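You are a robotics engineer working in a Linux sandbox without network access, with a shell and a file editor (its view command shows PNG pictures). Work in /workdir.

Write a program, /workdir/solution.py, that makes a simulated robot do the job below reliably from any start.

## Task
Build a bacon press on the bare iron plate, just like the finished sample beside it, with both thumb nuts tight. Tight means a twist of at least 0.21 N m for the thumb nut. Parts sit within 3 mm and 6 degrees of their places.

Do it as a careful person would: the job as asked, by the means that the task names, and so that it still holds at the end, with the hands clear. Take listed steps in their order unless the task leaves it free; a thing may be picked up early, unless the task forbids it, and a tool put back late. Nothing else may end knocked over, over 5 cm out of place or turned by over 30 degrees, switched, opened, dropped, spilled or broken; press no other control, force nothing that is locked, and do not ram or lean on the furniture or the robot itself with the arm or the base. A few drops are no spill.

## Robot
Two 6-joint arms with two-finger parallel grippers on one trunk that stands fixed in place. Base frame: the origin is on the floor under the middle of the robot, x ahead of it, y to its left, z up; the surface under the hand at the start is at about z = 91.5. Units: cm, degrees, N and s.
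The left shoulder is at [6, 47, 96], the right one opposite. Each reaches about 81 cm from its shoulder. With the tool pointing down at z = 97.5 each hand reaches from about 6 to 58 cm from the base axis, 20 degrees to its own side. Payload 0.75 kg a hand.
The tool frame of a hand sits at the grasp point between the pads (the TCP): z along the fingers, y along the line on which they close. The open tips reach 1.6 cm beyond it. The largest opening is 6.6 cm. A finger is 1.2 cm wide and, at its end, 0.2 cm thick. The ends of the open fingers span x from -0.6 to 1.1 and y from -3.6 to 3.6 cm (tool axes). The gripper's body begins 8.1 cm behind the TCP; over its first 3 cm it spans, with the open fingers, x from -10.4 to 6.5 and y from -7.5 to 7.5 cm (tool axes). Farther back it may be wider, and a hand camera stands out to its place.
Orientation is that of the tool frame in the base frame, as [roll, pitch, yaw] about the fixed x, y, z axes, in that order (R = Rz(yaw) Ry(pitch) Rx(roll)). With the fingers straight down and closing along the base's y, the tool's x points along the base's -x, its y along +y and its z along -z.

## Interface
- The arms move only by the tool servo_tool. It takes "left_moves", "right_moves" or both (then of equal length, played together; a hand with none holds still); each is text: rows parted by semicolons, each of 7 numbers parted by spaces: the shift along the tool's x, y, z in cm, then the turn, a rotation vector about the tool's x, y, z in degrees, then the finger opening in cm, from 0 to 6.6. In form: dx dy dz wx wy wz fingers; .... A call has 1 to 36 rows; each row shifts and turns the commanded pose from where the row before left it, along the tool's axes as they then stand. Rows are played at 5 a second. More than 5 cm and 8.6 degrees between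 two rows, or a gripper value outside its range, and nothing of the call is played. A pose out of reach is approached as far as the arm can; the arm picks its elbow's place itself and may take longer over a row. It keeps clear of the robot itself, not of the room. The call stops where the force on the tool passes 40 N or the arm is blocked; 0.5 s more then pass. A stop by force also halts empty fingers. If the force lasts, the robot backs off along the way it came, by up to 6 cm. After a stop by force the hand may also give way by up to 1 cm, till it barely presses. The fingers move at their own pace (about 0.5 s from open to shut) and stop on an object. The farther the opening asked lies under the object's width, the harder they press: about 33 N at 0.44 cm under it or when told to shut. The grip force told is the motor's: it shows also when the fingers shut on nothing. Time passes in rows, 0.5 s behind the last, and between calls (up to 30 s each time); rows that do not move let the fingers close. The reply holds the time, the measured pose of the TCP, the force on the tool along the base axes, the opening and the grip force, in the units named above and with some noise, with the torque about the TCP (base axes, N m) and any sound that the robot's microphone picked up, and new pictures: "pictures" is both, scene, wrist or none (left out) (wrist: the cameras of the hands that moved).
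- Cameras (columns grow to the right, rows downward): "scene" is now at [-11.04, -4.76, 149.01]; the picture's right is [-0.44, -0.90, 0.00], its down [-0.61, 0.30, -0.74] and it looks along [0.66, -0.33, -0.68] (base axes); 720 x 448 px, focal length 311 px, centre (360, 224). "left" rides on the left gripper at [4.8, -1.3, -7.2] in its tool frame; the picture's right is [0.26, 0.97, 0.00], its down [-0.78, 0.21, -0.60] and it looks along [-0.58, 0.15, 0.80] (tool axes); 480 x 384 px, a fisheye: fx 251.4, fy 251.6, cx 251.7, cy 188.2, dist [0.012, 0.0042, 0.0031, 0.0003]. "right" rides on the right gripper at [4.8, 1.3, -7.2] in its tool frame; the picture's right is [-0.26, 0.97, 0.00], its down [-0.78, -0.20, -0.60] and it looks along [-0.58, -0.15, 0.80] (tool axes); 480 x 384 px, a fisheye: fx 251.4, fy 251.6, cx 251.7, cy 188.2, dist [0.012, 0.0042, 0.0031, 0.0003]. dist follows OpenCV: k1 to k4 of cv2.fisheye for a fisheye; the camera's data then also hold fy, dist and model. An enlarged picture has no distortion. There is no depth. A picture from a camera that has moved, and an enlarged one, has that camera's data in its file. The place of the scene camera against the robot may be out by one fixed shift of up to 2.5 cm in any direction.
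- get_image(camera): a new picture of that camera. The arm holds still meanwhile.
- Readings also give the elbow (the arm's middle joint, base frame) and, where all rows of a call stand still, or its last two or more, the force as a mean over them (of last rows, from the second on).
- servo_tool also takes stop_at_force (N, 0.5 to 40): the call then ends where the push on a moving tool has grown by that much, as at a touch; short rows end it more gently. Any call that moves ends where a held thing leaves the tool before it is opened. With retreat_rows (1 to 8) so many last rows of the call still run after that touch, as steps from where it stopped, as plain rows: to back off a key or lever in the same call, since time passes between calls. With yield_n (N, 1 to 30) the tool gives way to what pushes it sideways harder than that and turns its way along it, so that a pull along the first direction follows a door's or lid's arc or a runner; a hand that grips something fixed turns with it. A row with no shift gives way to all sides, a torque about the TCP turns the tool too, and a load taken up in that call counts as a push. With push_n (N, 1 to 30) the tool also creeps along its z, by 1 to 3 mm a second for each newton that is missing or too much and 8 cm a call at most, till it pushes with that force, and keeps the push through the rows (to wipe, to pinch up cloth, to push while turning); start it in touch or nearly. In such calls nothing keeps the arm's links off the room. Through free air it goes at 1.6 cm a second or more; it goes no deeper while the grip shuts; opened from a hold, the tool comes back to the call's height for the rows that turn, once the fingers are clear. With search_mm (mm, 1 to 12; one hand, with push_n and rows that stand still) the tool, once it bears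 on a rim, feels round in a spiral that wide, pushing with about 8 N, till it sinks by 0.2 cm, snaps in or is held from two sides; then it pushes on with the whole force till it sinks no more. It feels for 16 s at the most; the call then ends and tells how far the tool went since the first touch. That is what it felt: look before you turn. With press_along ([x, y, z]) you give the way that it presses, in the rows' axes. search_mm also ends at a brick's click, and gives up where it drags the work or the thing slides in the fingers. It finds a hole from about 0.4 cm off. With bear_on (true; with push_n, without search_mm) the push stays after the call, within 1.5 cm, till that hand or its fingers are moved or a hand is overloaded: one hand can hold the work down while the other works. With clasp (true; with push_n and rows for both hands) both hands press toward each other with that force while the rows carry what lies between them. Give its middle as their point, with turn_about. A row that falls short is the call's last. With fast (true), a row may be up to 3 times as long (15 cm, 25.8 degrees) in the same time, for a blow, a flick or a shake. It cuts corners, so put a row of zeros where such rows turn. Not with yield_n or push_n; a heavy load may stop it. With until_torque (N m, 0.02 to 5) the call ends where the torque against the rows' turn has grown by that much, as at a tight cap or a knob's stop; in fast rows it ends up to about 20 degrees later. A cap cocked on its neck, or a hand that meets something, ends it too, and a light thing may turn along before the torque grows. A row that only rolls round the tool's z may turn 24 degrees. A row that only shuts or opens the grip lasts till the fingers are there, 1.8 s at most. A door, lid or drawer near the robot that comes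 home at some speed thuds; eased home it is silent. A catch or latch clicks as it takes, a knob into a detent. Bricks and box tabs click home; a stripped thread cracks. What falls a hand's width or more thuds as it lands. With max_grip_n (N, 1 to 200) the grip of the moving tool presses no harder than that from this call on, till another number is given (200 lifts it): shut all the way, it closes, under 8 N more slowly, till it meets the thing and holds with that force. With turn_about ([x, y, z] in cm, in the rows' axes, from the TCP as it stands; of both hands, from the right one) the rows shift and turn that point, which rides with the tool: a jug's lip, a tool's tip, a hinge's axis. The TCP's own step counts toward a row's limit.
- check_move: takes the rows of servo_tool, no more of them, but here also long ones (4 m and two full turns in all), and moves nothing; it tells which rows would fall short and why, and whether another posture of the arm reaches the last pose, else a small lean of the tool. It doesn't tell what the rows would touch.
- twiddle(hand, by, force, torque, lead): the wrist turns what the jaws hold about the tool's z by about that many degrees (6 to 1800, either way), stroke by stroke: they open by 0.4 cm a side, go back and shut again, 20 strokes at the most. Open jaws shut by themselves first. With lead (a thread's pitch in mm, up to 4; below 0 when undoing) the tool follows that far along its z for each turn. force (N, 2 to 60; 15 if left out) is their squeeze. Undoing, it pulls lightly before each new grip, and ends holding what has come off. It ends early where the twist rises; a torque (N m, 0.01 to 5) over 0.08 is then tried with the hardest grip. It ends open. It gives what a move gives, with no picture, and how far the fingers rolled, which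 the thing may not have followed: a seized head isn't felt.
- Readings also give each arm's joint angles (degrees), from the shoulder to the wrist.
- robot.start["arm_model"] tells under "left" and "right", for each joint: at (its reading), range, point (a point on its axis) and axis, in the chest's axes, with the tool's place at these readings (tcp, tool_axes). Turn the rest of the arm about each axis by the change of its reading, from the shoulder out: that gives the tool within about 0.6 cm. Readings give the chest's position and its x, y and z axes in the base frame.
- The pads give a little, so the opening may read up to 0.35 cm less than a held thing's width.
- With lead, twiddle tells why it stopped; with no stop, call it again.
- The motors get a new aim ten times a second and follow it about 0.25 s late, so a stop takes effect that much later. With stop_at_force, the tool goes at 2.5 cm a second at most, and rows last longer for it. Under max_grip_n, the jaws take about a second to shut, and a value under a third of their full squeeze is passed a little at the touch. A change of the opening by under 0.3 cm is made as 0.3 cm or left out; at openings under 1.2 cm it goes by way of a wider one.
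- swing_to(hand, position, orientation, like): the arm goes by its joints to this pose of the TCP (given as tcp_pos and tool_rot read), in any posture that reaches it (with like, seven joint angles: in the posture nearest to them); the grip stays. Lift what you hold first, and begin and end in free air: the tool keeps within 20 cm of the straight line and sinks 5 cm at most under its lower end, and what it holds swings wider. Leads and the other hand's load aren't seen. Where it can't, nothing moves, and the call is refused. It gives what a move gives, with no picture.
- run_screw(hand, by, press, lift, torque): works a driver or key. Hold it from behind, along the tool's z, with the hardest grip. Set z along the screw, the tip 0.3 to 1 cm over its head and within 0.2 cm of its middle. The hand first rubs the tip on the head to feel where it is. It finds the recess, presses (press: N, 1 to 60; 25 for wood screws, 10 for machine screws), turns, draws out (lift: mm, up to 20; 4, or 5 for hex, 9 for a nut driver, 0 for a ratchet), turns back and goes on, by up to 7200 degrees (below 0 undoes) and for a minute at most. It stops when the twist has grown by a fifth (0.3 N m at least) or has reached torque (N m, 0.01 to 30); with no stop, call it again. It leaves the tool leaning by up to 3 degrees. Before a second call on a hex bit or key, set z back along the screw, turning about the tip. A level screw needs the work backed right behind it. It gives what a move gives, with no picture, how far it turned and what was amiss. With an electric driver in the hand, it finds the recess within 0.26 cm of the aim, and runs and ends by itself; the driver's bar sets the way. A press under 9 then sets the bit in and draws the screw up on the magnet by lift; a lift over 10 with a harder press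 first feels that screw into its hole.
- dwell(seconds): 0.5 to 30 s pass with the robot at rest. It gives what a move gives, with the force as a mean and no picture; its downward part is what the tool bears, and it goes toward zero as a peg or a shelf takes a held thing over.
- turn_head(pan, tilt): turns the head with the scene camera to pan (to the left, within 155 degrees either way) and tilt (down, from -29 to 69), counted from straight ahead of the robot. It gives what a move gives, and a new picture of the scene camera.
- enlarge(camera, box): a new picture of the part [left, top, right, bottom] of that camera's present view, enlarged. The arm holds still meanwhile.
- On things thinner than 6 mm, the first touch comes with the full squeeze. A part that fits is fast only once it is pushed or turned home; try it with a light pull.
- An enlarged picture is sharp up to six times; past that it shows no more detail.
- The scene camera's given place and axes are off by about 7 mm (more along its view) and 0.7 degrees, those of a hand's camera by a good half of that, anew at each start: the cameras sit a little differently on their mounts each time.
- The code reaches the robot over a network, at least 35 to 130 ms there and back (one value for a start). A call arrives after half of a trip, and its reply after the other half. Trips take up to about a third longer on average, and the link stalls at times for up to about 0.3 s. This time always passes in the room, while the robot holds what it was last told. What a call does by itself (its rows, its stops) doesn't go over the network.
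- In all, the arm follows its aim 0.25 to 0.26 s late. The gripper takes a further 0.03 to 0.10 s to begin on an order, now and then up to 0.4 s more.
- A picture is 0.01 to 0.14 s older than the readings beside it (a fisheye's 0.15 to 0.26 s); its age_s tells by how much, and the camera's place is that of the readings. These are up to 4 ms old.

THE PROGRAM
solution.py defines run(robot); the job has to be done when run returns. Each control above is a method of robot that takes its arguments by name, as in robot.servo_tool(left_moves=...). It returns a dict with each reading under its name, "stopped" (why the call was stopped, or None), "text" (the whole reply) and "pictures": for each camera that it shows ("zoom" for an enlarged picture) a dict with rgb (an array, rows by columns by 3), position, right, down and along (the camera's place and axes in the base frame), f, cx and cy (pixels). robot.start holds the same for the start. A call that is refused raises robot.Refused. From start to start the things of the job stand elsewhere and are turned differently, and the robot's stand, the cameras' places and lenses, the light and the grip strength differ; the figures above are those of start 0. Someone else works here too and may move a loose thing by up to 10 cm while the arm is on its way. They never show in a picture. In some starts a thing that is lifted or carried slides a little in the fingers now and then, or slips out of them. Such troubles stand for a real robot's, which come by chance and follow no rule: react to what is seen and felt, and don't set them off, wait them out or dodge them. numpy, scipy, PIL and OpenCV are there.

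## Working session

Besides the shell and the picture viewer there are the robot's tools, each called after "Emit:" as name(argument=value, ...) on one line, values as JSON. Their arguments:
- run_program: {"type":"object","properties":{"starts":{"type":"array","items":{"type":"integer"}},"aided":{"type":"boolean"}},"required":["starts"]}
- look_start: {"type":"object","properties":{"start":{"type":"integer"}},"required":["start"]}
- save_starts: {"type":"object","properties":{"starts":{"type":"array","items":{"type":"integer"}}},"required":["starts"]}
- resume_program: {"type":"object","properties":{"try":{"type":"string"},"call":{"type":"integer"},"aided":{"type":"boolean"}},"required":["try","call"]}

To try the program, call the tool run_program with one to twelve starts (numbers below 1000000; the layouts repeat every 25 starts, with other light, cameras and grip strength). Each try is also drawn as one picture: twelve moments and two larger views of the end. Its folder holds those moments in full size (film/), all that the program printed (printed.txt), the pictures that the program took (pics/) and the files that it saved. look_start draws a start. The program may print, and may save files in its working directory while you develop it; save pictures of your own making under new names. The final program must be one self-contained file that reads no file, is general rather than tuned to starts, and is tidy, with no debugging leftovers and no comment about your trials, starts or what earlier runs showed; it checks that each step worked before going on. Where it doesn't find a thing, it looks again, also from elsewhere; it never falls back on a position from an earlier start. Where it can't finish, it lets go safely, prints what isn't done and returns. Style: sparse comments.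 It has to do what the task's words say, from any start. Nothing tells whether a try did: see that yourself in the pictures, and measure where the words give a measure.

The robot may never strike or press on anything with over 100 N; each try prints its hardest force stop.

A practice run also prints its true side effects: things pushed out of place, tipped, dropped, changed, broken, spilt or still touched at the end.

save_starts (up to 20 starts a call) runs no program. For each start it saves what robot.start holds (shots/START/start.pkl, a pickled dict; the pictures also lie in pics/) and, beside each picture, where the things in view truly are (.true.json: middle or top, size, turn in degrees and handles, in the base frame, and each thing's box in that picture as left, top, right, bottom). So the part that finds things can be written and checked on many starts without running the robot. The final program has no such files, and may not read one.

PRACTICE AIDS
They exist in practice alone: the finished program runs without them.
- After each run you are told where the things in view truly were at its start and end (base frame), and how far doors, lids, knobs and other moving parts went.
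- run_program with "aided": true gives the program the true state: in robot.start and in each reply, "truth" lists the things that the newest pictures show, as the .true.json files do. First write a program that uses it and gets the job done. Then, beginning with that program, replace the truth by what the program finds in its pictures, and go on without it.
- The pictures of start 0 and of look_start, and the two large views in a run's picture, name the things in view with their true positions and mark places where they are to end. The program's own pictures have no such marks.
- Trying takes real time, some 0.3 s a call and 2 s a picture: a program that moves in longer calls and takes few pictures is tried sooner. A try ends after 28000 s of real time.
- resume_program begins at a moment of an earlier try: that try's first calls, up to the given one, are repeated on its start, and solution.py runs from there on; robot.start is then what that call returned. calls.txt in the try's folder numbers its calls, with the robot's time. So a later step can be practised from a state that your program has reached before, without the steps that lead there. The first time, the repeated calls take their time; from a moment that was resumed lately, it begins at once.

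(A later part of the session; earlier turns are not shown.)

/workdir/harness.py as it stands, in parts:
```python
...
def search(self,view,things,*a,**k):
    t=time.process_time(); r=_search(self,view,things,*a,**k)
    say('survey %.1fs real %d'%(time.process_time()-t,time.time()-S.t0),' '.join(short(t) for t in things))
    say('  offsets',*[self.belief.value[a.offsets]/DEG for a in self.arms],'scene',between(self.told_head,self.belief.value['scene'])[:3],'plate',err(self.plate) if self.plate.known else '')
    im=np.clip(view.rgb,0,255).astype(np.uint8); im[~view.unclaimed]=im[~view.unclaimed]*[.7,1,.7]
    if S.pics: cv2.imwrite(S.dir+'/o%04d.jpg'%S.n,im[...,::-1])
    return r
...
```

```bash
cd /workdir && for d in runs/0{1,2}*/; do if [ -f $d/dev.txt ] && grep -q "tighten" $d/dev.txt; then echo -n "$(basename $d) grip $(grep 'grip 0.0 w 2\.[67]' $d/dev.txt | tail -1 | awk '{print $7}') : "; grep "tighten\|run_down" $d/dev.txt | awk '{if($3=="run_down") printf " || "; else printf "%s %s ", $4,$6}'; echo; fi; done | cut -c1-400; for d in runs/02[01]*/; do echo -n "$(basename $d | cut -c10-):$(grep 'grip 0.0 w' $d/dev.txt | head -1 | awk '{print $7}') "; done; cat mcA.txt | cut -c1-60 | awk '{c[$1]++} END{for(k in c) print k,c[k]}'
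```

```text
020_start37 grip 25.0 :  || 0.03 (0.20,0.25) 0.03 (0.25,0.32,0.33)  || 0.06 (0.18,0.18) 0.06 (0.18,0.21,0.23,0.13,0.08,0.23,0.23) 
020_start41 grip 33.3 :  || 0.05 (0.22,0.37)  || 0.04 (0.27,0.29,0.28,0.30,0.40) 
020_start42 grip 33.4 :  || 0.04 (0.20,0.28,0.31,0.33) 0.04 (0.16,0.27,0.37)  || 0.03 (0.15,0.20,0.27,0.27,0.30,0.33,0.35) 
020_start47 grip 32.4 :  || 0.04 (0.23,0.24,0.30,0.34)  || 0.05 (0.16,0.19,0.24,0.30,0.33) 0.05 (0.12,0.37) 
021_start39 grip 27.1 :  || 0.05 (0.19,0.19,0.23,0.31,0.34)  || 0.03 (0.20,0.16,0.21,0.25) 0.03 (0.24,0.25,0.29,0.06) 0.03 (0.11,-0.05,-0.11)  || 0.05 (0.26,0.28,0.25,0.18,0.05) 0.05 (0.14,0.21,0.33,0.28,0.32,0.06) 0.05 (0.31,-0.17,-0.02) 
021_start43 grip 26.2 :  || 0.05 (0.16,0.19,0.23,0.27) 0.05 (0.13,0.30,0.39)  || 0.05 (0.22,0.28,0.30,0.31,0.41) 
021_start44 grip 25.3 :  || 0.04 (0.19) 0.04 (0.15,0.29,0.27,0.32,0.30,0.36)  || 0.05 (0.14,0.19,0.22) 0.05 (0.14,0.08,0.15,0.23,0.17,0.32,0.40) 
021_start48 grip 32.5 :  || 0.04 (0.06,0.16,0.19,0.24,0.28) 0.04 (0.16,0.32,0.35)  || 0.04 (0.21,0.25,0.30) 0.04 (0.30,0.07,0.38) 
37:24.7 38:20.5 39:21.6 40:32.8 41:33.0 42:33.4 43:25.9 44: 45:33.0 46:33.3 47:33.2 48:32.8 38:19.6 39:26.7 40:32.9 43:25.9 44:24.9 45:33.0 46:33.3 48:32.7 OK 98
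FAIL 2
```

```bash
cd /workdir && cat src/f_watch.py
```

```text
# ---------------------------------------------------------------- keeping track of things

# The stack as on the sample, from below: part, place along the plate, height of its underside.
STEPS = [('weight', 0, 1.2), ('spacer', -STUD_X, 2.4), ('spacer', STUD_X, 2.4), ('shield', 0, 5.1),
         ('ferrule', -STUD_X, 6.1), ('ferrule', STUD_X, 6.1), ('grip', 0, 7.7),
         ('nut', -STUD_X, 9.7), ('nut', STUD_X, 9.7)]


def doubt(T, across, along, turn):
    """The covariance that remains for a pose T in a camera, however well its edges fit."""
    ray = T[:3, :3].T @ T[:3, 3] / np.linalg.norm(T[:3, 3])
    floor = np.diag([across ** 2] * 3 + [(turn * DEG) ** 2] * 3)
    floor[:3, :3] += along ** 2 * np.outer(ray, ray)
    return floor


class Watcher:
    """Knows where things are, from the head camera and the hand cameras."""

    def __init__(self, robot):
        self.robot, self.belief = robot, Belief()
        self.arms = self.right, self.left = [Arm(robot, side, self.belief) for side in ('right', 'left')]
        self.things = [Thing(self.belief, kind) for kind in ['plate', 'sample'] + [row[0] for row in STEPS]]
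        self.plate, self.sample, self.mounted = *self.things[:2], []
        self.tips = {x: Thing(self.belief, 'tip') for x in (-STUD_X, STUD_X)}
        for x, tip in self.tips.items():
            tip.put(pose((x, 0, STUD_TOP - tip.shape.height)), np.zeros(6), self.plate)
        picture = robot.turn_head(pan=-10, tilt=45)['pictures']['scene']
        self.head, self.told_head, self.overview = View(picture), camera_pose(picture), None
        self.belief.reset('scene', self.told_head, [1.6] * 3 + [0.7 * DEG] * 3)

    def standing(self, *apart):
        return [thing for thing in self.things if thing.known and thing.carrier not in self.arms and thing not in apart]

    def loose(self):
        return self.standing(self.plate, self.sample, *self.mounted)

    def stack_height(self):
        return max([SLAB] + [row[2] + SHAPES[row[0]].height for row in STEPS[:len(self.mounted)]])

    def survey(self):
        """Looks over the whole work area with the head camera."""
        X = apply(inv(self.told_head), lattice((*WORK_LOW + 2, TABLE), (*WORK_HIGH - 2, TABLE + 2), 200))
        low, high = (X[:, :2] / X[:, 2:]).min(0), (X[:, :2] / X[:, 2:]).max(0)
        half, tiles = 0.4 * self.head.size / self.head.size[0], []
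        for middle in lattice((low + half) / half, (high - half) / half, 1.85) * half:
            U = np.clip(self.head.centre + self.head.f * middle, self.head.f * half, self.head.size - self.head.f * half)
            box = [int(v) for v in np.r_[U - self.head.f * half, U + self.head.f * half]]
            tiles.append(self.robot.enlarge(camera='scene', box=box)['pictures']['zoom'])
        self.overview = Overview(stitched(tiles, 900, low, high), lambda values=None: (values or self.belief.value)['scene'])
        self.search(self.overview, [thing for thing in self.things if thing.carrier is None])

    def scan(self, arm, thing):
        """Searches a hand camera's whole view for a thing."""
        tile, eye = arm.picture((90, 50, 410, 306)), arm.camera()[:3, 3]
        corners = View(tile).rays([(0, 0), tile['rgb'].shape[1::-1]])[:, :2]
        view = Overview(stitched([tile], 15 * (eye[2] - TABLE), *corners), arm.camera)
        view.unclaimed &= ~view.cover(self.finger_solids(arm), 5)
        for other in self.standing():
            view.claim(other.shape, other.locate())
        self.search(view, [thing])

    def search(self, view, things):
        """Finds things again where they were, or else anywhere in the view."""
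        shapes, missing = {**SHAPES, 'plate': plate(self.stack_height())}, list(things)

        def accept(thing, found):
            thing.kind = found.kind
            thing.put(found.place, on_top(10, 30))
            self.belief.update(lambda values: inv(view.camera(values)) @ thing.locate(values), found,
                               doubt(found.T, 0.15, 1.0, 1.0))
            view.claim(shapes[thing.kind], thing.locate())
            missing.remove(thing)

        for thing in sorted((t for t in things if t.known), key=lambda t: t.xy[0]):
            found = view.fit(thing.kind, shapes[thing.kind], thing.locate(), on_top(0.4, 2))
            if found.merit > 0.38:
                accept(thing, found)
        for thing in [t for t in missing if not t.shape.small]:
            found = max((view.find_long(kind, shapes[kind]) for kind in thing.kinds), key=lambda fit: fit.merit)
            if thing.known and found.place[:3, 0] @ thing.locate()[:3, 0] < 0:
                found = view.fit(found.kind, shapes[found.kind], found.place @ HALF_TURN, on_top(0.4, 2))
            if found.merit > 0.38:
                accept(thing, found)
        for _ in range(2):
            kinds = sorted({kind for thing in missing if thing.shape.small for kind in thing.kinds})
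            for found in view.find_small(kinds) if kinds else []:
                alike = [thing for thing in missing if found.kind in thing.kinds]
                if alike:
                    accept(min(alike, key=lambda t: np.linalg.norm(t.xy - found.place[:2, 3]) if t.known else 0), found)

    def lose(self, thing):
        thing.known, thing.doubtful, thing.carrier = False, True, None
        self.mounted = [part for part in self.mounted if part is not thing]

    def finger_solids(self, arm):
        return [apply(inv(self.belief.value[arm.mount]), finger_solid(sign, arm.width)) for sign in (-1, 1)]

    def screen(self, arm, view, thing):
        """A test for which points of a thing the hand or other things hide from the hand camera."""
        camera, others = arm.camera(), self.standing(thing, thing.carrier)
        solids = self.finger_solids(arm)
        if arm.held not in (None, thing):
            solids.append(apply(inv(camera) @ arm.held.locate(), arm.held.shape.blocks[0].solid))
        mask = view.cover(solids, int(view.f / 70))

        def hidden(X, pixels):
            shares = np.maximum(1 - np.arange(0.5, 14, 0.5) / np.linalg.norm(X, axis=1, keepdims=True), 0)
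            rays = apply(camera, X[:, None] * shares[..., None])
            return np.any([mask[pixels]] + [other.distance(rays).min(1) < 0.1 for other in others], axis=0)
        return hidden

    def expect(self, arm, thing):
        def model(values):
            return inv(arm.camera(values)) @ thing.locate(values)
        T, J = self.belief.predict(model)
        return model, T, 1.5 ** 2 * J @ self.belief.P @ J.T

    def sight(self, arm, view, thing, least=0.4):
        """Fits a thing in a hand camera's view, and takes that in if the fit is good."""
        model, T, cov = self.expect(arm, thing)
        distance = np.linalg.norm(T[:3, 3])
        floor = doubt(T, 0.003 * distance, 0.04 * distance / min(thing.shape.length, 6), 2.0 if thing.shape.small else 0.3)
        found = Sighting(view, thing.shape, T, cov + floor, self.screen(arm, view, thing))
        good = found.score > least - 0.07 * (thing.kind != thing.name) and found.seen > 0.17
        if good:
            self.belief.update(model, found, floor)
        return good

    def picture_of(self, arm, thing):
        """The hand camera's view, enlarged round the thing if that is small."""
        if not thing.shape.small:
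            return View(arm.picture())
        _, T, cov = self.expect(arm, thing)
        U = arm.lens.pixels(apply(T, thing.shape.blocks[0].solid))
        margin = 8 + 2.5 * arm.lens.f * np.sqrt(np.trace(cov[:3, :3])) / np.linalg.norm(T[:3, 3])
        half = np.clip(np.ptp(U, axis=0).max() / 2 + margin, 90 if thing.name == 'nut' else 50, 130)
        middle = np.clip(U.mean(0), half, arm.lens.size - half)
        return View(arm.picture(np.r_[middle - half, middle + half]))

    def look(self, arm, thing):
        """Takes a picture of a thing and tells whether it is where it should be."""
        return self.sight(arm, self.picture_of(arm, thing), thing)

    def identify(self, arm, part):
        """Sees which way up a part lies, and tells whether it is there at all."""
        view, camera, fits = self.picture_of(arm, part), arm.camera(), []
        hidden = self.screen(arm, view, part)
        for kind in part.kinds:
            for yaw in bearings(kind) if part.shape.small else [yaw_of(part.locate())]:
                T = inv(camera) @ flat(part.xy, yaw)
                cov = np.diag(on_top(0.8, 0 if SHAPES[kind].round else 12) ** 2) + doubt(T, 0.1, 0.3, 1.0)
                fits.append((kind, Sighting(view, SHAPES[kind], T, cov, hidden)))
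        part.kind, found = max(fits, key=lambda fit: fit[1].score * min(1.0, fit[1].seen / 0.5))
        W = camera @ found.T
        part.put(flat(W[:2, 3], yaw_of(W)), on_top(0.5, 4))
        return self.sight(arm, view, part)

    def in_sight(self, arm, thing):
        T = inv(arm.camera()) @ thing.locate()
        return contour(arm.lens, thing.shape, T, self.screen(arm, arm.lens, thing))[3] > 0.6

    def viewpoints(self, arm, T, studs):
        """Poses beside T, one for each of the studs, from which the hand camera would tell most about their tips."""
        q, views, chosen = arm.q, [], []
        for shift in lattice((-3, -9, 0), (6, 9, 0), 3):
            P = shifted(T, about_z(heading(T[:3, 0])) @ shift)
            if arm.reaches(P, 10, arm.laden):
                arm.q = arm.joints_for(P)
                seen_as = inv(arm.camera()) @ self.plate.locate()
                U, N, J, seen = contour(arm.lens, self.plate.shape, seen_as, self.screen(arm, arm.lens, self.plate))
                A = np.einsum('ni,nij->nj', N, J)
                views.append((0.005 * np.linalg.norm(shift) + 3 * max(0, 0.23 - seen), P, 240 * A.T @ A / max(len(U), 60)))
        arm.q = q
        tips = np.vstack([np.c_[np.eye(3), -np.cross(np.eye(3), [x, 0, STUD_TOP])][:2] for x in studs])
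        known = np.diag(np.array([0.5, 0.5, 0.3, 0.5 * DEG, 0.5 * DEG, 1 * DEG]) ** -2)
        while views and len(chosen) < len(studs):
            best = np.argmin([cost + np.sqrt(np.trace(tips @ np.linalg.inv(known + H) @ tips.T)) for cost, _, H in views])
            _, P, H = views.pop(best)
            chosen, known = chosen + [P], known + H
        return chosen or [T]

    def look_around(self, arm):
        """Learns the arm's errors from all that its camera shows. Returns how many things that was."""
        view, eye = View(arm.picture()), arm.camera()[:3, 3]
        near = [thing for thing in self.standing() if np.linalg.norm(thing.xy - eye[:2]) < 42]
        count = 0
        for thing in sorted(near, key=lambda t: (t.shape.small, np.linalg.norm(t.xy - eye[:2]))):
            middle = arm.lens.pixels(apply(inv(arm.camera()), thing.locate()[:3, 3]))
            usable = thing.kind != 'sample' and not thing.doubtful and (count or not thing.shape.small)
            if usable and view.inside(middle, 35):
                count += self.sight(arm, view, thing, 0.5)
        return count

    def look_at_fingers(self, arm):
        def model(values):
            return inv(values[arm.mount])
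        T, J = self.belief.predict(model)
        found = Sighting(View(arm.picture()), finger_edges(arm.width), T, 1.5 ** 2 * J @ self.belief.P @ J.T)
        if found.score > 0.55:
            self.belief.update(model, found, doubt(T, 0.05, 0.12, 0.6))
        return found.score > 0.55
```

```bash
cd /workdir && cat > t22.py <<'EOF'
import sys,re,numpy as np
for d in sys.argv[1:]:
    print('==',d); out=[]; ref=None; last=None
    for l in open(d+'/dev.txt'):
        if 'run_down' in l or 'take nut' in l: ref=None
        if 'run_down' in l and out: print(' '.join(out)); out=[]
        if ' grip 0.0' in l and ref is not None: out.append('|')
        m=re.search(r'roll (\S+) order (\S+) twist (\S+) \[(.*?)\] w (\S+) (.*)',l)
        if m:
            t=eval(m[6]); p=np.array(m[4].split(),float); nuts=[x for x in t if x[0][2]>101]
            if not nuts or float(m[5])>4: continue
            n=min(nuts,key=lambda x:np.linalg.norm(np.array(x[0][:2])-p[:2])); a=t[0][1]-n[1]
            if ref is None and abs(float(m[3]))>0.11: ref=a; p0=p
            if ref is not None:
                dq=float(m[1])-last[0] if last and out and out[-1]!='|' else 0
                out.append('%+.0f:%d=%.2f'%(dq,(a-ref+180)%360-180,float(m[3]))+('(w%s)'%m[5] if float(m[5])<2.6 else ''))
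            last=(float(m[1]),)
    print(' '.join(out))
EOF
python3 t22.py runs/020_start{37,41,42,47} runs/021_start{39,43,44,48}; grep -v OK mcA.txt | cut -c1-250; sed -n '/^def thumb_nut/,/^def toppled/p' src/a_geom.py
```

```text
== runs/020_start37
+0:0=-0.20 +1:1=0.23 +6:6=0.28 | +0:13=-0.24 +1:13=0.28 +6:15=0.35 +3:18=0.36
+0:0=-0.17 +1:1=0.24 +6:7=0.24 | +0:9=-0.22 +0:9=0.24 +6:9=0.27 +6:13=0.29 +6:15=0.19 +6:15=0.14(w2.54) +6:16=0.29(w2.5) +6:17=0.29(w2.46) +6:22=0.43(w2.46)
== runs/020_start41
+0:0=-0.14 +1:1=0.27 +6:6=0.42
+0:0=-0.23 +1:0=0.31 +3:2=0.33 +3:4=0.32 +3:7=0.34 +3:8=0.44
== runs/020_start42
+0:0=-0.21 +1:1=0.24 +6:6=0.32 +3:9=0.35 +3:11=0.37 | +0:16=-0.34 +0:16=0.20 +6:16=0.31 +3:16=0.41
+0:0=-0.16 +1:0=0.19 +6:6=0.23 +6:11=0.30 +3:13=0.31 +3:15=0.34 +3:17=0.36 +3:19=0.38
== runs/020_start47
+0:0=-0.18 +1:1=0.28 +6:7=0.29 +6:12=0.35 +3:16=0.39
+0:0=-0.17 +2:2=0.21 +6:7=0.24 +6:12=0.29 +6:16=0.35 +3:19=0.37 | +0:22=-0.37 +1:22=0.17 +5:22=0.42
== runs/021_start39
+0:0=-0.18 +1:0=0.24 +6:6=0.24 +6:10=0.28 +6:15=0.36 +3:17=0.39
+0:0=-0.19 +1:1=0.24 +6:7=0.19 +6:11=0.24 +6:15=0.28 | +0:11=-0.22 +1:12=0.27 +6:15=0.29 +6:19=0.33 +4:19=0.09 | +0:25=-0.31(w2.23) +0:25=0.14(w2.08) +7:25=-0.02(w1.88) +6:25=-0.08(w1.69) | |
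+0:0=-0.16 +0:0=0.31 +3:0=0.33 +3:1=0.30 +6:1=0.23 +7:1=0.10 | +0:-5=-0.30 +0:-6=0.19 +6:-5=0.26 +6:-4=0.38 +3:-3=0.33 +3:-2=0.37 +4:-2=0.11 | +0:-2=-0.21(w1.83) +0:-2=0.36(w1.83) +4:-1=-0.12(w1.65) +6:-1=0.03(w1.4) |
== runs/021_start43
+0:0=-0.19 +1:1=0.21 +6:6=0.24 +6:10=0.28 +6:15=0.32 | +0:22=-0.37 +0:22=0.18 +5:22=0.35 +3:22=0.44
+0:0=0.23 | +0:7=-0.22 +1:7=0.27 +6:12=0.33 +3:14=0.35 +3:16=0.36 +3:19=0.46
== runs/021_start44
+0:0=0.23 | +0:4=-0.22 +1:4=0.19 +6:7=0.33 +3:10=0.31 +3:12=0.36 +3:14=0.34 +3:16=0.40
+0:0=-0.15 +1:0=0.19 +6:5=0.24 +5:9=0.27 | +0:8=-0.19 +0:8=0.19 +6:8=0.14 +6:8=0.20(w2.52) +6:10=0.28(w2.46) +6:12=0.22(w2.43) +5:16=0.37(w2.43) +3:19=0.45(w2.43)
== runs/021_start48
+0:0=-0.17 +2:0=0.10 +5:2=0.20 +6:7=0.23 +6:11=0.28 +6:16=0.32 | +0:19=-0.30 +0:19=0.20 +5:20=0.36 +3:23=0.39 | | | |
+0:0=-0.21 +1:1=0.25 +6:6=0.29 +6:10=0.34 | +0:16=-0.04(w2.52) +1:16=0.34(w2.48) +3:17=0.10(w2.44) +6:19=0.42(w2.42)
FAIL 18 2 8 8s MOVED:we>52,6 l:sh15>40,0 r:sh15>54,-58 SETBACK no weight can SETBACK no weight can be reached
FAIL 24 3 10 12s l:we15(e87,d0)>42,0(e46,d6) MOVED:we>49,-2 r:fe0>54,-46 r:sp30>56,-38 r:gr15>42,-48 r:nu0>52,-28 SETBACK SETBACK no weight can be reached
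def thumb_nut():
    underside = [ring(r, z)[::-1] for r, z in ((0.34, 0), (0.77, 0), (1.35, 0.55))]
    return Shape((2.8, 2.8, 1.5), [[ring(1.35, 0.5), ring(1.35, 1.42), ring(1.3, 1.5)]],
                 [ring(0.34, 1.5), ring(1.3, 1.5)] + underside)


def toppled(shape, turn):
```

```bash
cd /workdir; ls; wc -l src/*.py; cat src/a_geom.py src/d_arm.py
```

```text
__pycache__
an1.py
an2.pkl
an2.py
an3.py
an4.py
an5.py
an6.py
an7.py
an8.py
dev.py
e1.py
e2.py
e3.py
e4.py
e5.py
e6.py
ed.py
harness.py
kin.py
lib0.py
lib1.py
lib2.py
mc.sh
mc0.txt
mc1.txt
mc2.txt
mcA.txt
mont.py
mt.py
old
pics
runs
shots
solution.py
src
start0
stub.py
t1.py
t10.py
t11.py
t12.py
t13.py
t14.py
t15.py
t16.py
t17.py
t18.py
t19.py
t2.py
t20.py
t21.py
t22.py
t3.py
t3a.txt
t3b.py
t3b.txt
t4.py
t5.py
t6.py
t7.py
t8.py
t9.py
tab.py
tau.pk
top.py
x1.py
  227 src/a_geom.py
  162 src/b_vision.py
   82 src/c_belief.py
  264 src/d_arm.py
  127 src/e_survey.py
  204 src/f_watch.py
  256 src/g_plan.py
  237 src/h_build.py
  233 src/i_build.py
 1792 total
"""Builds the bacon press with a self-calibrating two-arm robot. Units: cm and radians."""
from collections import namedtuple
from functools import partial
from itertools import groupby, islice

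import cv2
import numpy as np
from scipy.spatial.transform import Rotation

DEG = np.pi / 180
TABLE = 91.5
UP = np.array([0.0, 0.0, 1.0])
HALF_TURN = np.diag([-1.0, -1.0, 1.0, 1.0])


class Setback(Exception):
    """A step went wrong and may be tried again."""


class Hopeless(Exception):
    """The job cannot be finished."""


# ---------------------------------------------------------------- geometry

def rot(v):
    return cv2.Rodrigues(np.asarray(v, float))[0]


def unrot(R):
    w = np.array([R[2, 1] - R[1, 2], R[0, 2] - R[2, 0], R[1, 0] - R[0, 1]]) / 2
    s, c = np.linalg.norm(w), (np.trace(R) - 1) / 2
    if c < -0.9:
        return Rotation.from_matrix(R).as_rotvec()
    return w if s < 1e-9 else w * np.arctan2(s, c) / s


def pose(p=(0, 0, 0), R=None):
    T = np.eye(4)
    T[:3, 3] = p
    if R is not None:
        T[:3, :3] = R
    return T


def inv(T):
    return pose(-T[:3, :3].T @ T[:3, 3], T[:3, :3].T)


def step(twist):
    return pose(twist[:3], rot(twist[3:]))


def between(A, B):
    """The twist, in A's axes, that leads from pose A to pose B."""
    D = inv(A) @ B
    return np.r_[D[:3, 3], unrot(D[:3, :3])]


def apply(T, X):
    return np.asarray(X) @ T[:3, :3].T + T[:3, 3]


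def flat(xy, yaw=0.0, z=TABLE):
    return pose((xy[0], xy[1], z), rot(UP * yaw))


def shifted(T, d):
    return pose(T[:3, 3] + d, T[:3, :3])


def yaw_of(T):
    return np.arctan2(T[1, 0], T[0, 0])


def heading(v):
    return np.arctan2(v[1], v[0])


def unit(a):
    return np.array([np.cos(a), np.sin(a)])


def wrap(a, period=2 * np.pi):
    return (a + period / 2) % period - period / 2


def facing(yaw, lean=0.0, tilt=0.0):
    """Tool axes: fingers down, the hand camera looking along yaw, fingers leaning that way and tilted to its left."""
    return rot(UP * yaw) @ rot([tilt, 0, 0]) @ rot([0, -lean, 0]) @ np.diag([-1.0, 1.0, -1.0])


# ---------------------------------------------------------------- shapes

STUD_X, STUD_TOP, SLAB = 4.75, 10.9, 1.2
FINGER_TIP = 1.6


def outline(length, width, r, z, x=0.0):
    """A closed rectangle with rounded corners at height z."""
    points = [[x + sx * (length / 2 - r) + r * np.cos(a), sy * (width / 2 - r) + r * np.sin(a), z]
              for k, (sx, sy) in enumerate(((1, 1), (-1, 1), (-1, -1), (1, -1)))
              for a in np.linspace(k, k + 1, 7 if r else 1) * np.pi / 2]
    return np.array(points + points[:1])


def ring(r, z, x=0.0):
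    a = np.linspace(0, 2 * np.pi, 33)
    return np.c_[x + r * np.cos(a), r * np.sin(a), np.full(len(a), z)]


class Block:
    """An upright box with rounded corners, for clearances and for what hides the view."""

    def __init__(self, length, width, r, height, x=0.0):
        self.core, self.r, self.height, self.x = np.array([length, width]) / 2 - r, r, height, x
        self.solid = np.vstack([outline(length, width, r, z, x) for z in (0, height)])

    def distance(self, X):
        side = np.linalg.norm(np.maximum(np.abs(X[..., :2] - [self.x, 0]) - self.core, 0), axis=-1) - self.r
        above = X[..., 2] - self.height
        return np.hypot(np.maximum(side, 0), np.maximum(above, 0)) + np.minimum(np.maximum(side, above), 0)


class Shape:
    """Convex solids that give silhouettes, and closed lines that show from the side where they run anticlockwise."""

    def __init__(self, size, solids, lines=(), corner=0.0):
        self.length, self.width, self.height = size
        self.solids, self.lines = [np.vstack(s) for s in solids], list(lines)
        self.round, self.small, self.stack = self.length == self.width, self.length < 4, []
        self.blocks = [Block(self.length, self.width, self.width / 2 if self.round else corner, self.height)]
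        half = np.array([self.length, self.width]) / 2
        spread = np.vstack([ring(half[0], 0)[:32:4]] if self.round else
                           [np.linspace([-half[0], y, 0], [half[0], y, 0], 11) for y in (-half[1], 0, half[1])])
        self.foot = np.vstack([spread, np.zeros(3)])


def both_ends(lines, height):
    return lines + [line[::-1] * [1, 1, -1] + height * UP for line in lines]


def bar(width, height, edge=0.0):
    holes = [ring(0.39, height, x) for x in (-STUD_X, STUD_X)]
    if not edge:
        top = outline(13.5, width, 0, height)
        return Shape((13.5, width, height), [[outline(13.5, width, 0, 0), top]], holes + [top])
    layers = []
    for a in np.linspace(0, np.pi / 2, 5):
        cut, drop = edge * (1 - np.cos(a)), edge * (1 - np.sin(a))
        layers += [outline(13.5 - 2 * cut, width - 2 * cut, edge - cut + 0.01, z) for z in (drop, height - drop)]
    return Shape((13.5, width, height), [layers], both_ends(holes, height))


def sleeve(r, height):
    layers = [ring(r - 0.05, 0), ring(r, 0.05), ring(r, height - 0.05), ring(r - 0.05, height)]
    lines = [ring(0.48, height), ring(0.35, height - 0.12), layers[-1]]
    return Shape((2 * r, 2 * r, height), [layers], both_ends(lines, height))


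def thumb_nut():
    underside = [ring(r, z)[::-1] for r, z in ((0.34, 0), (0.77, 0), (1.35, 0.55))]
    return Shape((2.8, 2.8, 1.5), [[ring(1.35, 0.5), ring(1.35, 1.42), ring(1.3, 1.5)]],
                 [ring(0.34, 1.5), ring(1.3, 1.5)] + underside)


def toppled(shape, turn):
    """The shape as it lies after a turn, in degrees, about a level axis."""
    R = rot(np.array(turn) * DEG)
    X = np.vstack(shape.solids + shape.lines) @ R.T
    low, high = X.min(0), X.max(0)
    T = pose(-np.r_[(low + high)[:2] / 2, low[2]], R)
    return Shape((high - low).round(1), [[apply(T, solid)] for solid in shape.solids],
                 [apply(T, line) for line in shape.lines])


def plate(stack=SLAB):
    """The iron plate, with parts stacked on it up to the given height."""
    slab = [outline(17, 9.5, 1.2, 0), outline(17, 9.5, 1.2, SLAB - 0.1), outline(16.8, 9.3, 1.1, SLAB)]
    studs = [[ring(0.3, stack, x), ring(0.3, STUD_TOP - 0.15, x), ring(0.2, STUD_TOP, x)]
             for x in (-STUD_X, STUD_X) if stack < STUD_TOP - 0.5]
    shape = Shape((17, 9.5, SLAB), [slab] + studs, corner=1.2)
    shape.blocks += [Block(0.6, 0.6, 0.3, STUD_TOP, x) for x in (-STUD_X, STUD_X)]
    shape.stack = [Block(13.5, width, 0, min(stack, top)) for width, top in ((5.2, 2.4), (3.6, 6.1), (2.8, 12))
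                   if stack > SLAB]
    shape.blocks += shape.stack
    return shape


SHAPES = {
    'plate': plate(), 'sample': plate(11.2),
    'weight': bar(5.2, 1.2), 'shield': bar(3.6, 1.0), 'grip': bar(2.8, 2.0, 0.5),
    'spacer': sleeve(0.95, 3.4), 'ferrule': sleeve(1.05, 1.6), 'nut': thumb_nut(),
    'tip': Shape((0.6, 0.6, 1.0), [[ring(0.3, 0), ring(0.3, 0.85), ring(0.2, 1.0)]], [ring(0.2, 1.0)]),
}
SHAPES.update({'lying ' + name: toppled(SHAPES[name], (0, -90, 0)) for name in ('spacer', 'ferrule', 'nut')})
SHAPES.update({'lying grip': toppled(SHAPES['grip'], (90, 0, 0)), 'upturned nut': toppled(SHAPES['nut'], (180, 0, 0))})


def finger(sign, opening, z):
    """Corners of a finger's section at depth z of the tool frame: outer and inner front, inner and outer back."""
    up = FINGER_TIP - z
    front, back = 0.9 + 0.19 * up, -0.13 - 0.36 * up
    inner, outer = sign * (opening / 2 + 0.098 * up), sign * (opening / 2 + 0.1 + 0.45 * up)
    return np.array([[front, outer, z], [front, inner, z], [back, inner, z], [back, outer, z]])


def finger_solid(sign, opening):
    knuckle = [[x, sign * (opening / 2 + 3.5), -5.5] for x in (-2, 3.2)]
    return np.vstack([finger(sign, opening, FINGER_TIP), finger(sign, opening, -5.5), knuckle])


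def finger_edges(opening):
    lines = [np.vstack([finger(s, opening, -3)[0], finger(s, opening, FINGER_TIP)[:3], finger(s, opening, -3)[2]])
             for s in (-1, 1)]
    return Shape((opening, 1, 0), [], lines)


def lattice(low, high, gap):
    axes = [np.linspace(a, b, int(np.ceil((b - a) / gap)) + 1) for a, b in zip(low, high)]
    return np.stack(np.meshgrid(*axes, indexing='ij'), -1).reshape(-1, len(axes))


GRIPPER_BODY = np.vstack([lattice((-10.4, -7.5, -8.1), (6.5, 7.5, -8.1), 1.3),
                          lattice((-10.4, -7.5, -11), (6.5, 7.5, -11), 2.5),
                          lattice((4.0, -2, -6.8), (5.8, 2, -6.8), 1.3),
                          lattice((-5, -4, -21), (5, 4, -14), 4)])


# ---------------------------------------------------------------- arms

JOINTS = [0, 1, 3, 4, 5, 6]
STICKING = np.array([[-0.12, 0, -0.3, -0.12, -0.35, -0.15], [0.12, 0.15, 0.65, 0.12, 0.15, 0.15]]) * DEG
SAG = 0.048 * DEG  # what the shoulder needs on top of that to lift the arm, for each cm of reach
SPARED = np.array([0, 0.6, 0, 0.3, 0, 0]) * DEG  # smaller moves of these joints are left to the others
LADEN = np.array([[0, 0, -0.6, 0, 0, 0], [0, -0.15, -0.7, 0, 0, 0]]) * DEG  # more lead for carrying the weight
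# Elbow angles, without and with the weight: near full stretch the joints' friction reads as a large force.
STRAIGHTEST, AT_EASE, STRAINED, STRAINED_IN_HASTE = np.array([[38, 43], [51, 67], [34, 56], [44, 78]]) * DEG
LEVERAGE = 95.0  # the tool's reach plus twice the elbow's: beyond this the shoulder is too weak to raise the weight


def about_y(a):
    return np.array([[np.cos(a), 0, np.sin(a)], [0, 1, 0], [-np.sin(a), 0, np.cos(a)]])


def about_z(a):
    return np.array([[np.cos(a), -np.sin(a), 0], [np.sin(a), np.cos(a), 0], [0, 0, 1]])


class Arm:
    """One arm. q is what the motors read, order is what they were told, locate() is where the tool truly is."""

    def __init__(self, robot, side, belief):
        self.robot, self.side, self.belief = robot, side, belief
        start, model = robot.start, robot.start['arm_model'][side]
        points, angles = np.array(model['point']), np.array(model['at']) * DEG
        self.shoulder = points[1] + start['chest position']
        upper = about_z(-heading(points[5] - points[1])) @ (points[3] - points[1])
        self.bend = np.arctan2(upper[0], upper[2]) - angles[1]
        self.upper, self.fore, self.hand = np.linalg.norm([upper, points[5] - points[3], model['tcp'] - points[5]], axis=1)
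        self.ends = (np.array(model['range'])[JOINTS] + [1.5, -1.5]) * DEG
        self.limits = self.ends + np.array([3.5, -3.5]) * DEG
        self.limits[2:5] = [STRAIGHTEST[0], self.limits[2, 1]], [-80 * DEG, 80 * DEG], [20 * DEG, self.limits[4, 1]]
        self.read(start)
        self.order, self.opening = self.q.copy(), min(self.width, 6.6)
        self.learnt = np.zeros((2, 6))
        self.held, self.origin, self.calibrated = None, None, False
        self.home = pose(self.shoulder + [24, 0, 23], facing(0))

        self.lens = View(start['pictures'][side])
        self.mount, self.offsets, self.base = ((side, name) for name in ('mount', 'offsets', 'base'))
        self.told_mount = inv(self.forward(self.q)) @ camera_pose(start['pictures'][side])
        belief.reset(self.mount, self.told_mount, [0.4] * 3 + [0.3 * DEG] * 3)
        belief.reset(self.offsets, np.zeros(6), np.array([1, 1, 1, 2.5, 2.5, 3]) * DEG)
        belief.reset(self.base, pose(), [0.2, 0.2, 0.3] + [0.05 * DEG] * 3)

    def forward(self, q):
        turn, fore = about_z(q[0]), about_y(q[1] + q[2])
        wrist = self.shoulder + turn @ (self.upper * about_y(q[1] + self.bend)[:, 2] + self.fore * fore[:, 2])
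        R = turn @ fore @ about_z(q[3]) @ about_y(q[4]) @ about_z(q[5])
        return pose(wrist + self.hand * R[:, 2], R)

    def backward(self, T):
        w = T[:3, 3] - self.hand * T[:3, 2] - self.shoulder
        d, pitch = np.linalg.norm(w), np.arctan2(np.hypot(w[0], w[1]), w[2])
        above, below = (np.arccos(np.clip((a * a + d * d - b * b) / (2 * a * d), -1, 1))
                        for a, b in ((self.upper, self.fore), (self.fore, self.upper)))
        R = (about_z(heading(w)) @ about_y(pitch + below)).T @ T[:3, :3]
        return np.array([heading(w), pitch - above - self.bend, above + below + self.bend,
                         heading(R[:, 2]), np.arccos(np.clip(R[2, 2], -1, 1)), np.arctan2(R[2, 1], -R[2, 0])])

    def locate(self, values=None, q=None):
        values = values or self.belief.value
        return values[self.base] @ self.forward((self.q if q is None else q) + values[self.offsets])

    def camera(self, values=None):
        return self.locate(values) @ (values or self.belief.value)[self.mount]

    def joints_for(self, T):
        return wrap(self.backward(inv(self.belief.value[self.base]) @ T) - self.belief.value[self.offsets])

    def reaches(self, T, spare=0.0, laden=False):
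        q, spare = self.joints_for(T), spare * DEG * np.array([0, 0, 1, 1, 1, 2])
        within = np.all((q > self.limits[:, 0] + spare) & (q < self.limits[:, 1] - spare))
        return bool(within) and not (laden and q[2] < STRAIGHTEST[1])

    def radius(self, xy):
        return np.linalg.norm(np.asarray(xy)[..., :2] - self.shoulder[:2], axis=-1)

    def outward(self, xy):
        return heading(np.asarray(xy)[:2] - self.shoulder[:2])

    @property
    def laden(self):
        return bool(self.held) and self.held.kind == 'weight'

    @property
    def holds(self):
        return bool(self.held) and self.width > self.held.shape.width - 0.5

    def leverage(self, T):
        q = self.joints_for(T)
        return (T[:2, 3] - self.shoulder[:2]) @ unit(q[0]) + 2 * self.upper * np.sin(q[1] + self.bend)

    def raised(self, T, level, laden=False):
        """The pose lifted to a level over the table, and drawn in or straightened so that elbow and wrist are at ease."""
        rise, load = max(0.0, TABLE + level - T[2, 3]), int(laden or self.laden)
        elbow = np.clip(self.joints_for(T)[2] + 1.5 * DEG * rise, STRAIGHTEST[load], AT_EASE[load])
        inward = -np.r_[unit(self.outward(T[:3, 3] - self.hand * T[:3, 2])), 0]
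        T = shifted(T, UP * rise)
        for _ in range(300):
            q = self.joints_for(T)
            if q[4] > self.limits[4, 1]:
                T = pose(T[:3, 3], rot(np.cross(UP, inward) * DEG) @ T[:3, :3])
            elif q[2] < elbow - 1e-6 and self.radius(T[:3, 3]) > 20:
                T = shifted(T, 0.25 * inward)
            else:
                break
        return T

    def read(self, reply):
        R = Rotation.from_euler('xyz', reply[self.side + '_tool_rot'], degrees=True).as_matrix()
        self.q = self.backward(pose(reply[self.side + '_tcp_pos'], R))
        self.width = reply[self.side + '_gripper_width']
        self.twist = -float(np.dot(reply[self.side + '_ft_torque'], R[:, 2]))

    def picture(self, box=None):
        if box is None:
            picture = self.robot.get_image(camera=self.side)['pictures'][self.side]
        else:
            picture = self.robot.enlarge(camera=self.side, box=[int(v) for v in box])['pictures']['zoom']
        self.q = self.backward(camera_pose(picture) @ inv(self.told_mount))
        return picture

    def rows_between(self, a, b):
        twist = between(self.forward(a), self.forward(b))
        rolls_only = np.allclose(a[:5], b[:5])
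        if np.linalg.norm(twist[:3]) < 4.95 and np.linalg.norm(twist[3:]) < (23.9 if rolls_only else 8.5) * DEG:
            return [np.r_[twist[:3], twist[3:] / DEG, self.opening]]
        return self.rows_between(a, (a + b) / 2) + self.rows_between((a + b) / 2, b)

    def play(self, orders, **options):
        """Sends joint orders as rows. Returns why the arm stopped early, if it did."""
        orders, before = [np.clip(order, *self.ends.T) for order in orders], self.q
        rows = [row for a, b in zip([self.order] + orders, orders) for row in self.rows_between(a, b)]
        for i in range(0, len(rows), 36):
            text = ';'.join(' '.join('%.4f' % v for v in row) for row in rows[i:i + 36])
            reply = self.robot.servo_tool(**{self.side + '_moves': text}, **options)
            self.read(reply)
            stopped = reply['stopped'] or 'out of reach' in reply['text'] and 'out of reach'
            if stopped:
                break
        stopped = stopped or np.abs(self.q - orders[-1]).max() > 9 * DEG and 'far from its aim'
        self.order = self.q if stopped else orders[-1]
        posture = np.abs(self.q - before)[:5].max()
        self.belief.loosen(self.offsets, np.full(6, 0.1 * DEG) * np.sqrt(posture))
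        return stopped

    def band(self, q):
        """How far ahead each joint must be ordered to move down (first row) or up (second row)."""
        band = STICKING + self.learnt + LADEN * self.laden
        band[0, 1] -= SAG * (1.3 if self.laden else 1) * self.radius(self.forward(q)[:3, 3])
        return band

    def in_turns(self, path, least):
        """Where the elbow is straighter than least, it takes turns with the shoulder instead of working against it.

        The joint that waits is first eased the same way as the other, so that their frictions cancel in the reading."""
        def strained(ends):
            return np.prod((ends[1] - ends[0])[1:3]) < 0 and min(ends[0][2], ends[1][2]) < least

        for hard, run in groupby(zip([self.q] + path, path), strained):
            run = list(run)
            if not hard:
                yield from (q for _, q in run)
                continue
            a, b = run[0][0], run[-1][1]
            middle = (a + b) / 2
            R, wrist = self.forward(middle)[:3, :3], pose((0, 0, -self.hand))
            middle[1:3] = np.minimum(a, b)[1:3] - 1.5 * DEG
            corner = self.backward(pose((self.forward(middle) @ wrist)[:3, 3], R) @ inv(wrist))
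            for start, end in ((a, corner), (corner, b)):
                start = np.where(np.arange(6) == 1 + np.abs(end - start)[1:3].argmin(), end, start)
                yield from (start + (end - start) * np.sin(t) ** 2 for t in np.linspace(0, np.pi / 2, len(run) + 3)[1:])
                yield end

    def follow(self, path, learn=True, press=False, quick=False):
        """Goes through joint positions, ordering each joint as far ahead as its friction needs."""
        lead, way, run = self.order - self.q, np.zeros(6, int), np.zeros(6)
        orders, last = [], self.q
        for q in self.in_turns(path, (STRAINED_IN_HASTE if quick else STRAINED)[int(self.laden)]):
            moves = np.abs(q - last) > 0.03 * DEG
            turn = np.where(moves, np.sign(q - last), way).astype(int)
            run = np.where(turn == way, run, 0) + np.where(moves, np.abs(q - last), 0)
            way, last = turn, np.where(moves, q, last)
            lead = np.where(way == 0, lead, self.band(q)[(way + 1) // 2, range(6)])
            if press:
                lead[1] = max(lead[1], self.band(q)[:, 1].mean())
            orders.append(q + lead)
        stopped = self.play(orders + orders[-1:])
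        if stopped:
            raise Setback('the %s arm stopped (%s)' % (self.side, stopped))
        if learn:
            miss = np.clip(path[-1] - self.q, -1.5 * DEG, 1.5 * DEG) * (way != 0)
            self.learnt += 0.5 * miss * np.where(np.array([way < 0, way > 0]), 1, 0.7 * (run > 1.5 * DEG))
            middle, spread = self.learnt.mean(0), np.diff(self.learnt, axis=0) / 2
            self.learnt = middle + np.array([[-1], [1]]) * np.clip(spread, *np.outer([-0.1, 0.3], [1, 3, 2, 1, 1, 1]) * DEG)

    def pace(self, a, b, stride):
        """Joint positions on the way from a to b, about a stride of the tool apart."""
        poses = [self.forward(a + (b - a) * t) for t in np.linspace(0, 1, 7)]
        steps = np.array([between(A, B) for A, B in zip(poses, poses[1:])])
        count = 6 * max(np.linalg.norm(steps[:, :3], axis=1).max() / stride,
                        np.linalg.norm(steps[:, 3:], axis=1).max() / (7.5 * DEG))
        return list(np.linspace(a, b, int(np.ceil(count - 0.02)) + 1)[1:])

    def slide(self, T, stride=1.5, **options):
        """Moves the tool in a straight line."""
        A = self.locate()
        twist = between(A, T)
        count = int(max(1, np.ceil(np.linalg.norm(twist[:3]) / stride), np.ceil(np.linalg.norm(twist[3:]) / (6 * DEG))))
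        poses = [A @ step(twist * t) for t in np.linspace(0, 1, count + 1)[1:]]
        if not self.reaches(T, -3):
            raise Setback('a move is out of the %s arm\'s reach' % self.side)
        self.follow([self.joints_for(P) for P in poses], **options)

    def lift(self, rise, stride=1.5):
        """Goes straight up, or up and inward where the arm is too short for that."""
        T = shifted(self.locate(), rise * UP)
        if self.reaches(T, -3, self.laden):
            self.slide(T, stride)
        else:
            self.follow(self.pace(self.q, self.joints_for(self.raised(self.locate(), T[2, 3] - TABLE)), stride), quick=True)

    def inch(self, T, point):
        """A short, exact move. Returns by how much the given point of the tool misses its place."""
        q = self.joints_for(T)
        spared = np.abs(q - self.q) < SPARED
        at = pose(point)
        J = np.stack([between(T @ at, self.locate(q=q + e) @ at) for e in 1e-4 * np.eye(6)], 1) / 1e-4
        J = J / np.array([0.02, 0.02, 0.04, 0.5 * DEG, 0.5 * DEG, 0.15 * DEG])[:, None]
        q[~spared] += np.linalg.lstsq(J[:, ~spared], J[:, spared] @ (q - self.q)[spared], rcond=None)[0]
        q[spared] = self.q[spared]
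        self.follow(self.pace(self.q, q, 0.4) or [q])
        return apply(self.locate(), point) - apply(T, point)

    def settle(self, T, point, across, along=0.25):
        """Inches up to T. Returns how far too high the point stays, as when the hand stands on something."""
        learnt = self.learnt.copy()
        for _ in range(4):
            miss = self.inch(T, point)
            if np.hypot(*miss[:2]) < across and abs(miss[2]) < along:
                break
        if miss[2] > along:
            self.learnt = learnt
            self.relax()
        return miss[2]

    def roll(self, angle, stride, **options):
        """Turns the last joint alone. Returns why it stopped early, if it did."""
        count = int(np.ceil(abs(angle - self.order[5]) / stride))
        return self.play([np.r_[self.order[:5], a] for a in np.linspace(self.order[5], angle, count + 1)[1:]], **options)

    def relax(self):
        """Takes the strain off the joints, so that the arm stays put when it lets go."""
        order = self.q + self.band(self.q).mean(0)
        self.play([order, order])

    def grip(self, opening):
        self.opening = opening
        self.play([self.order])
```

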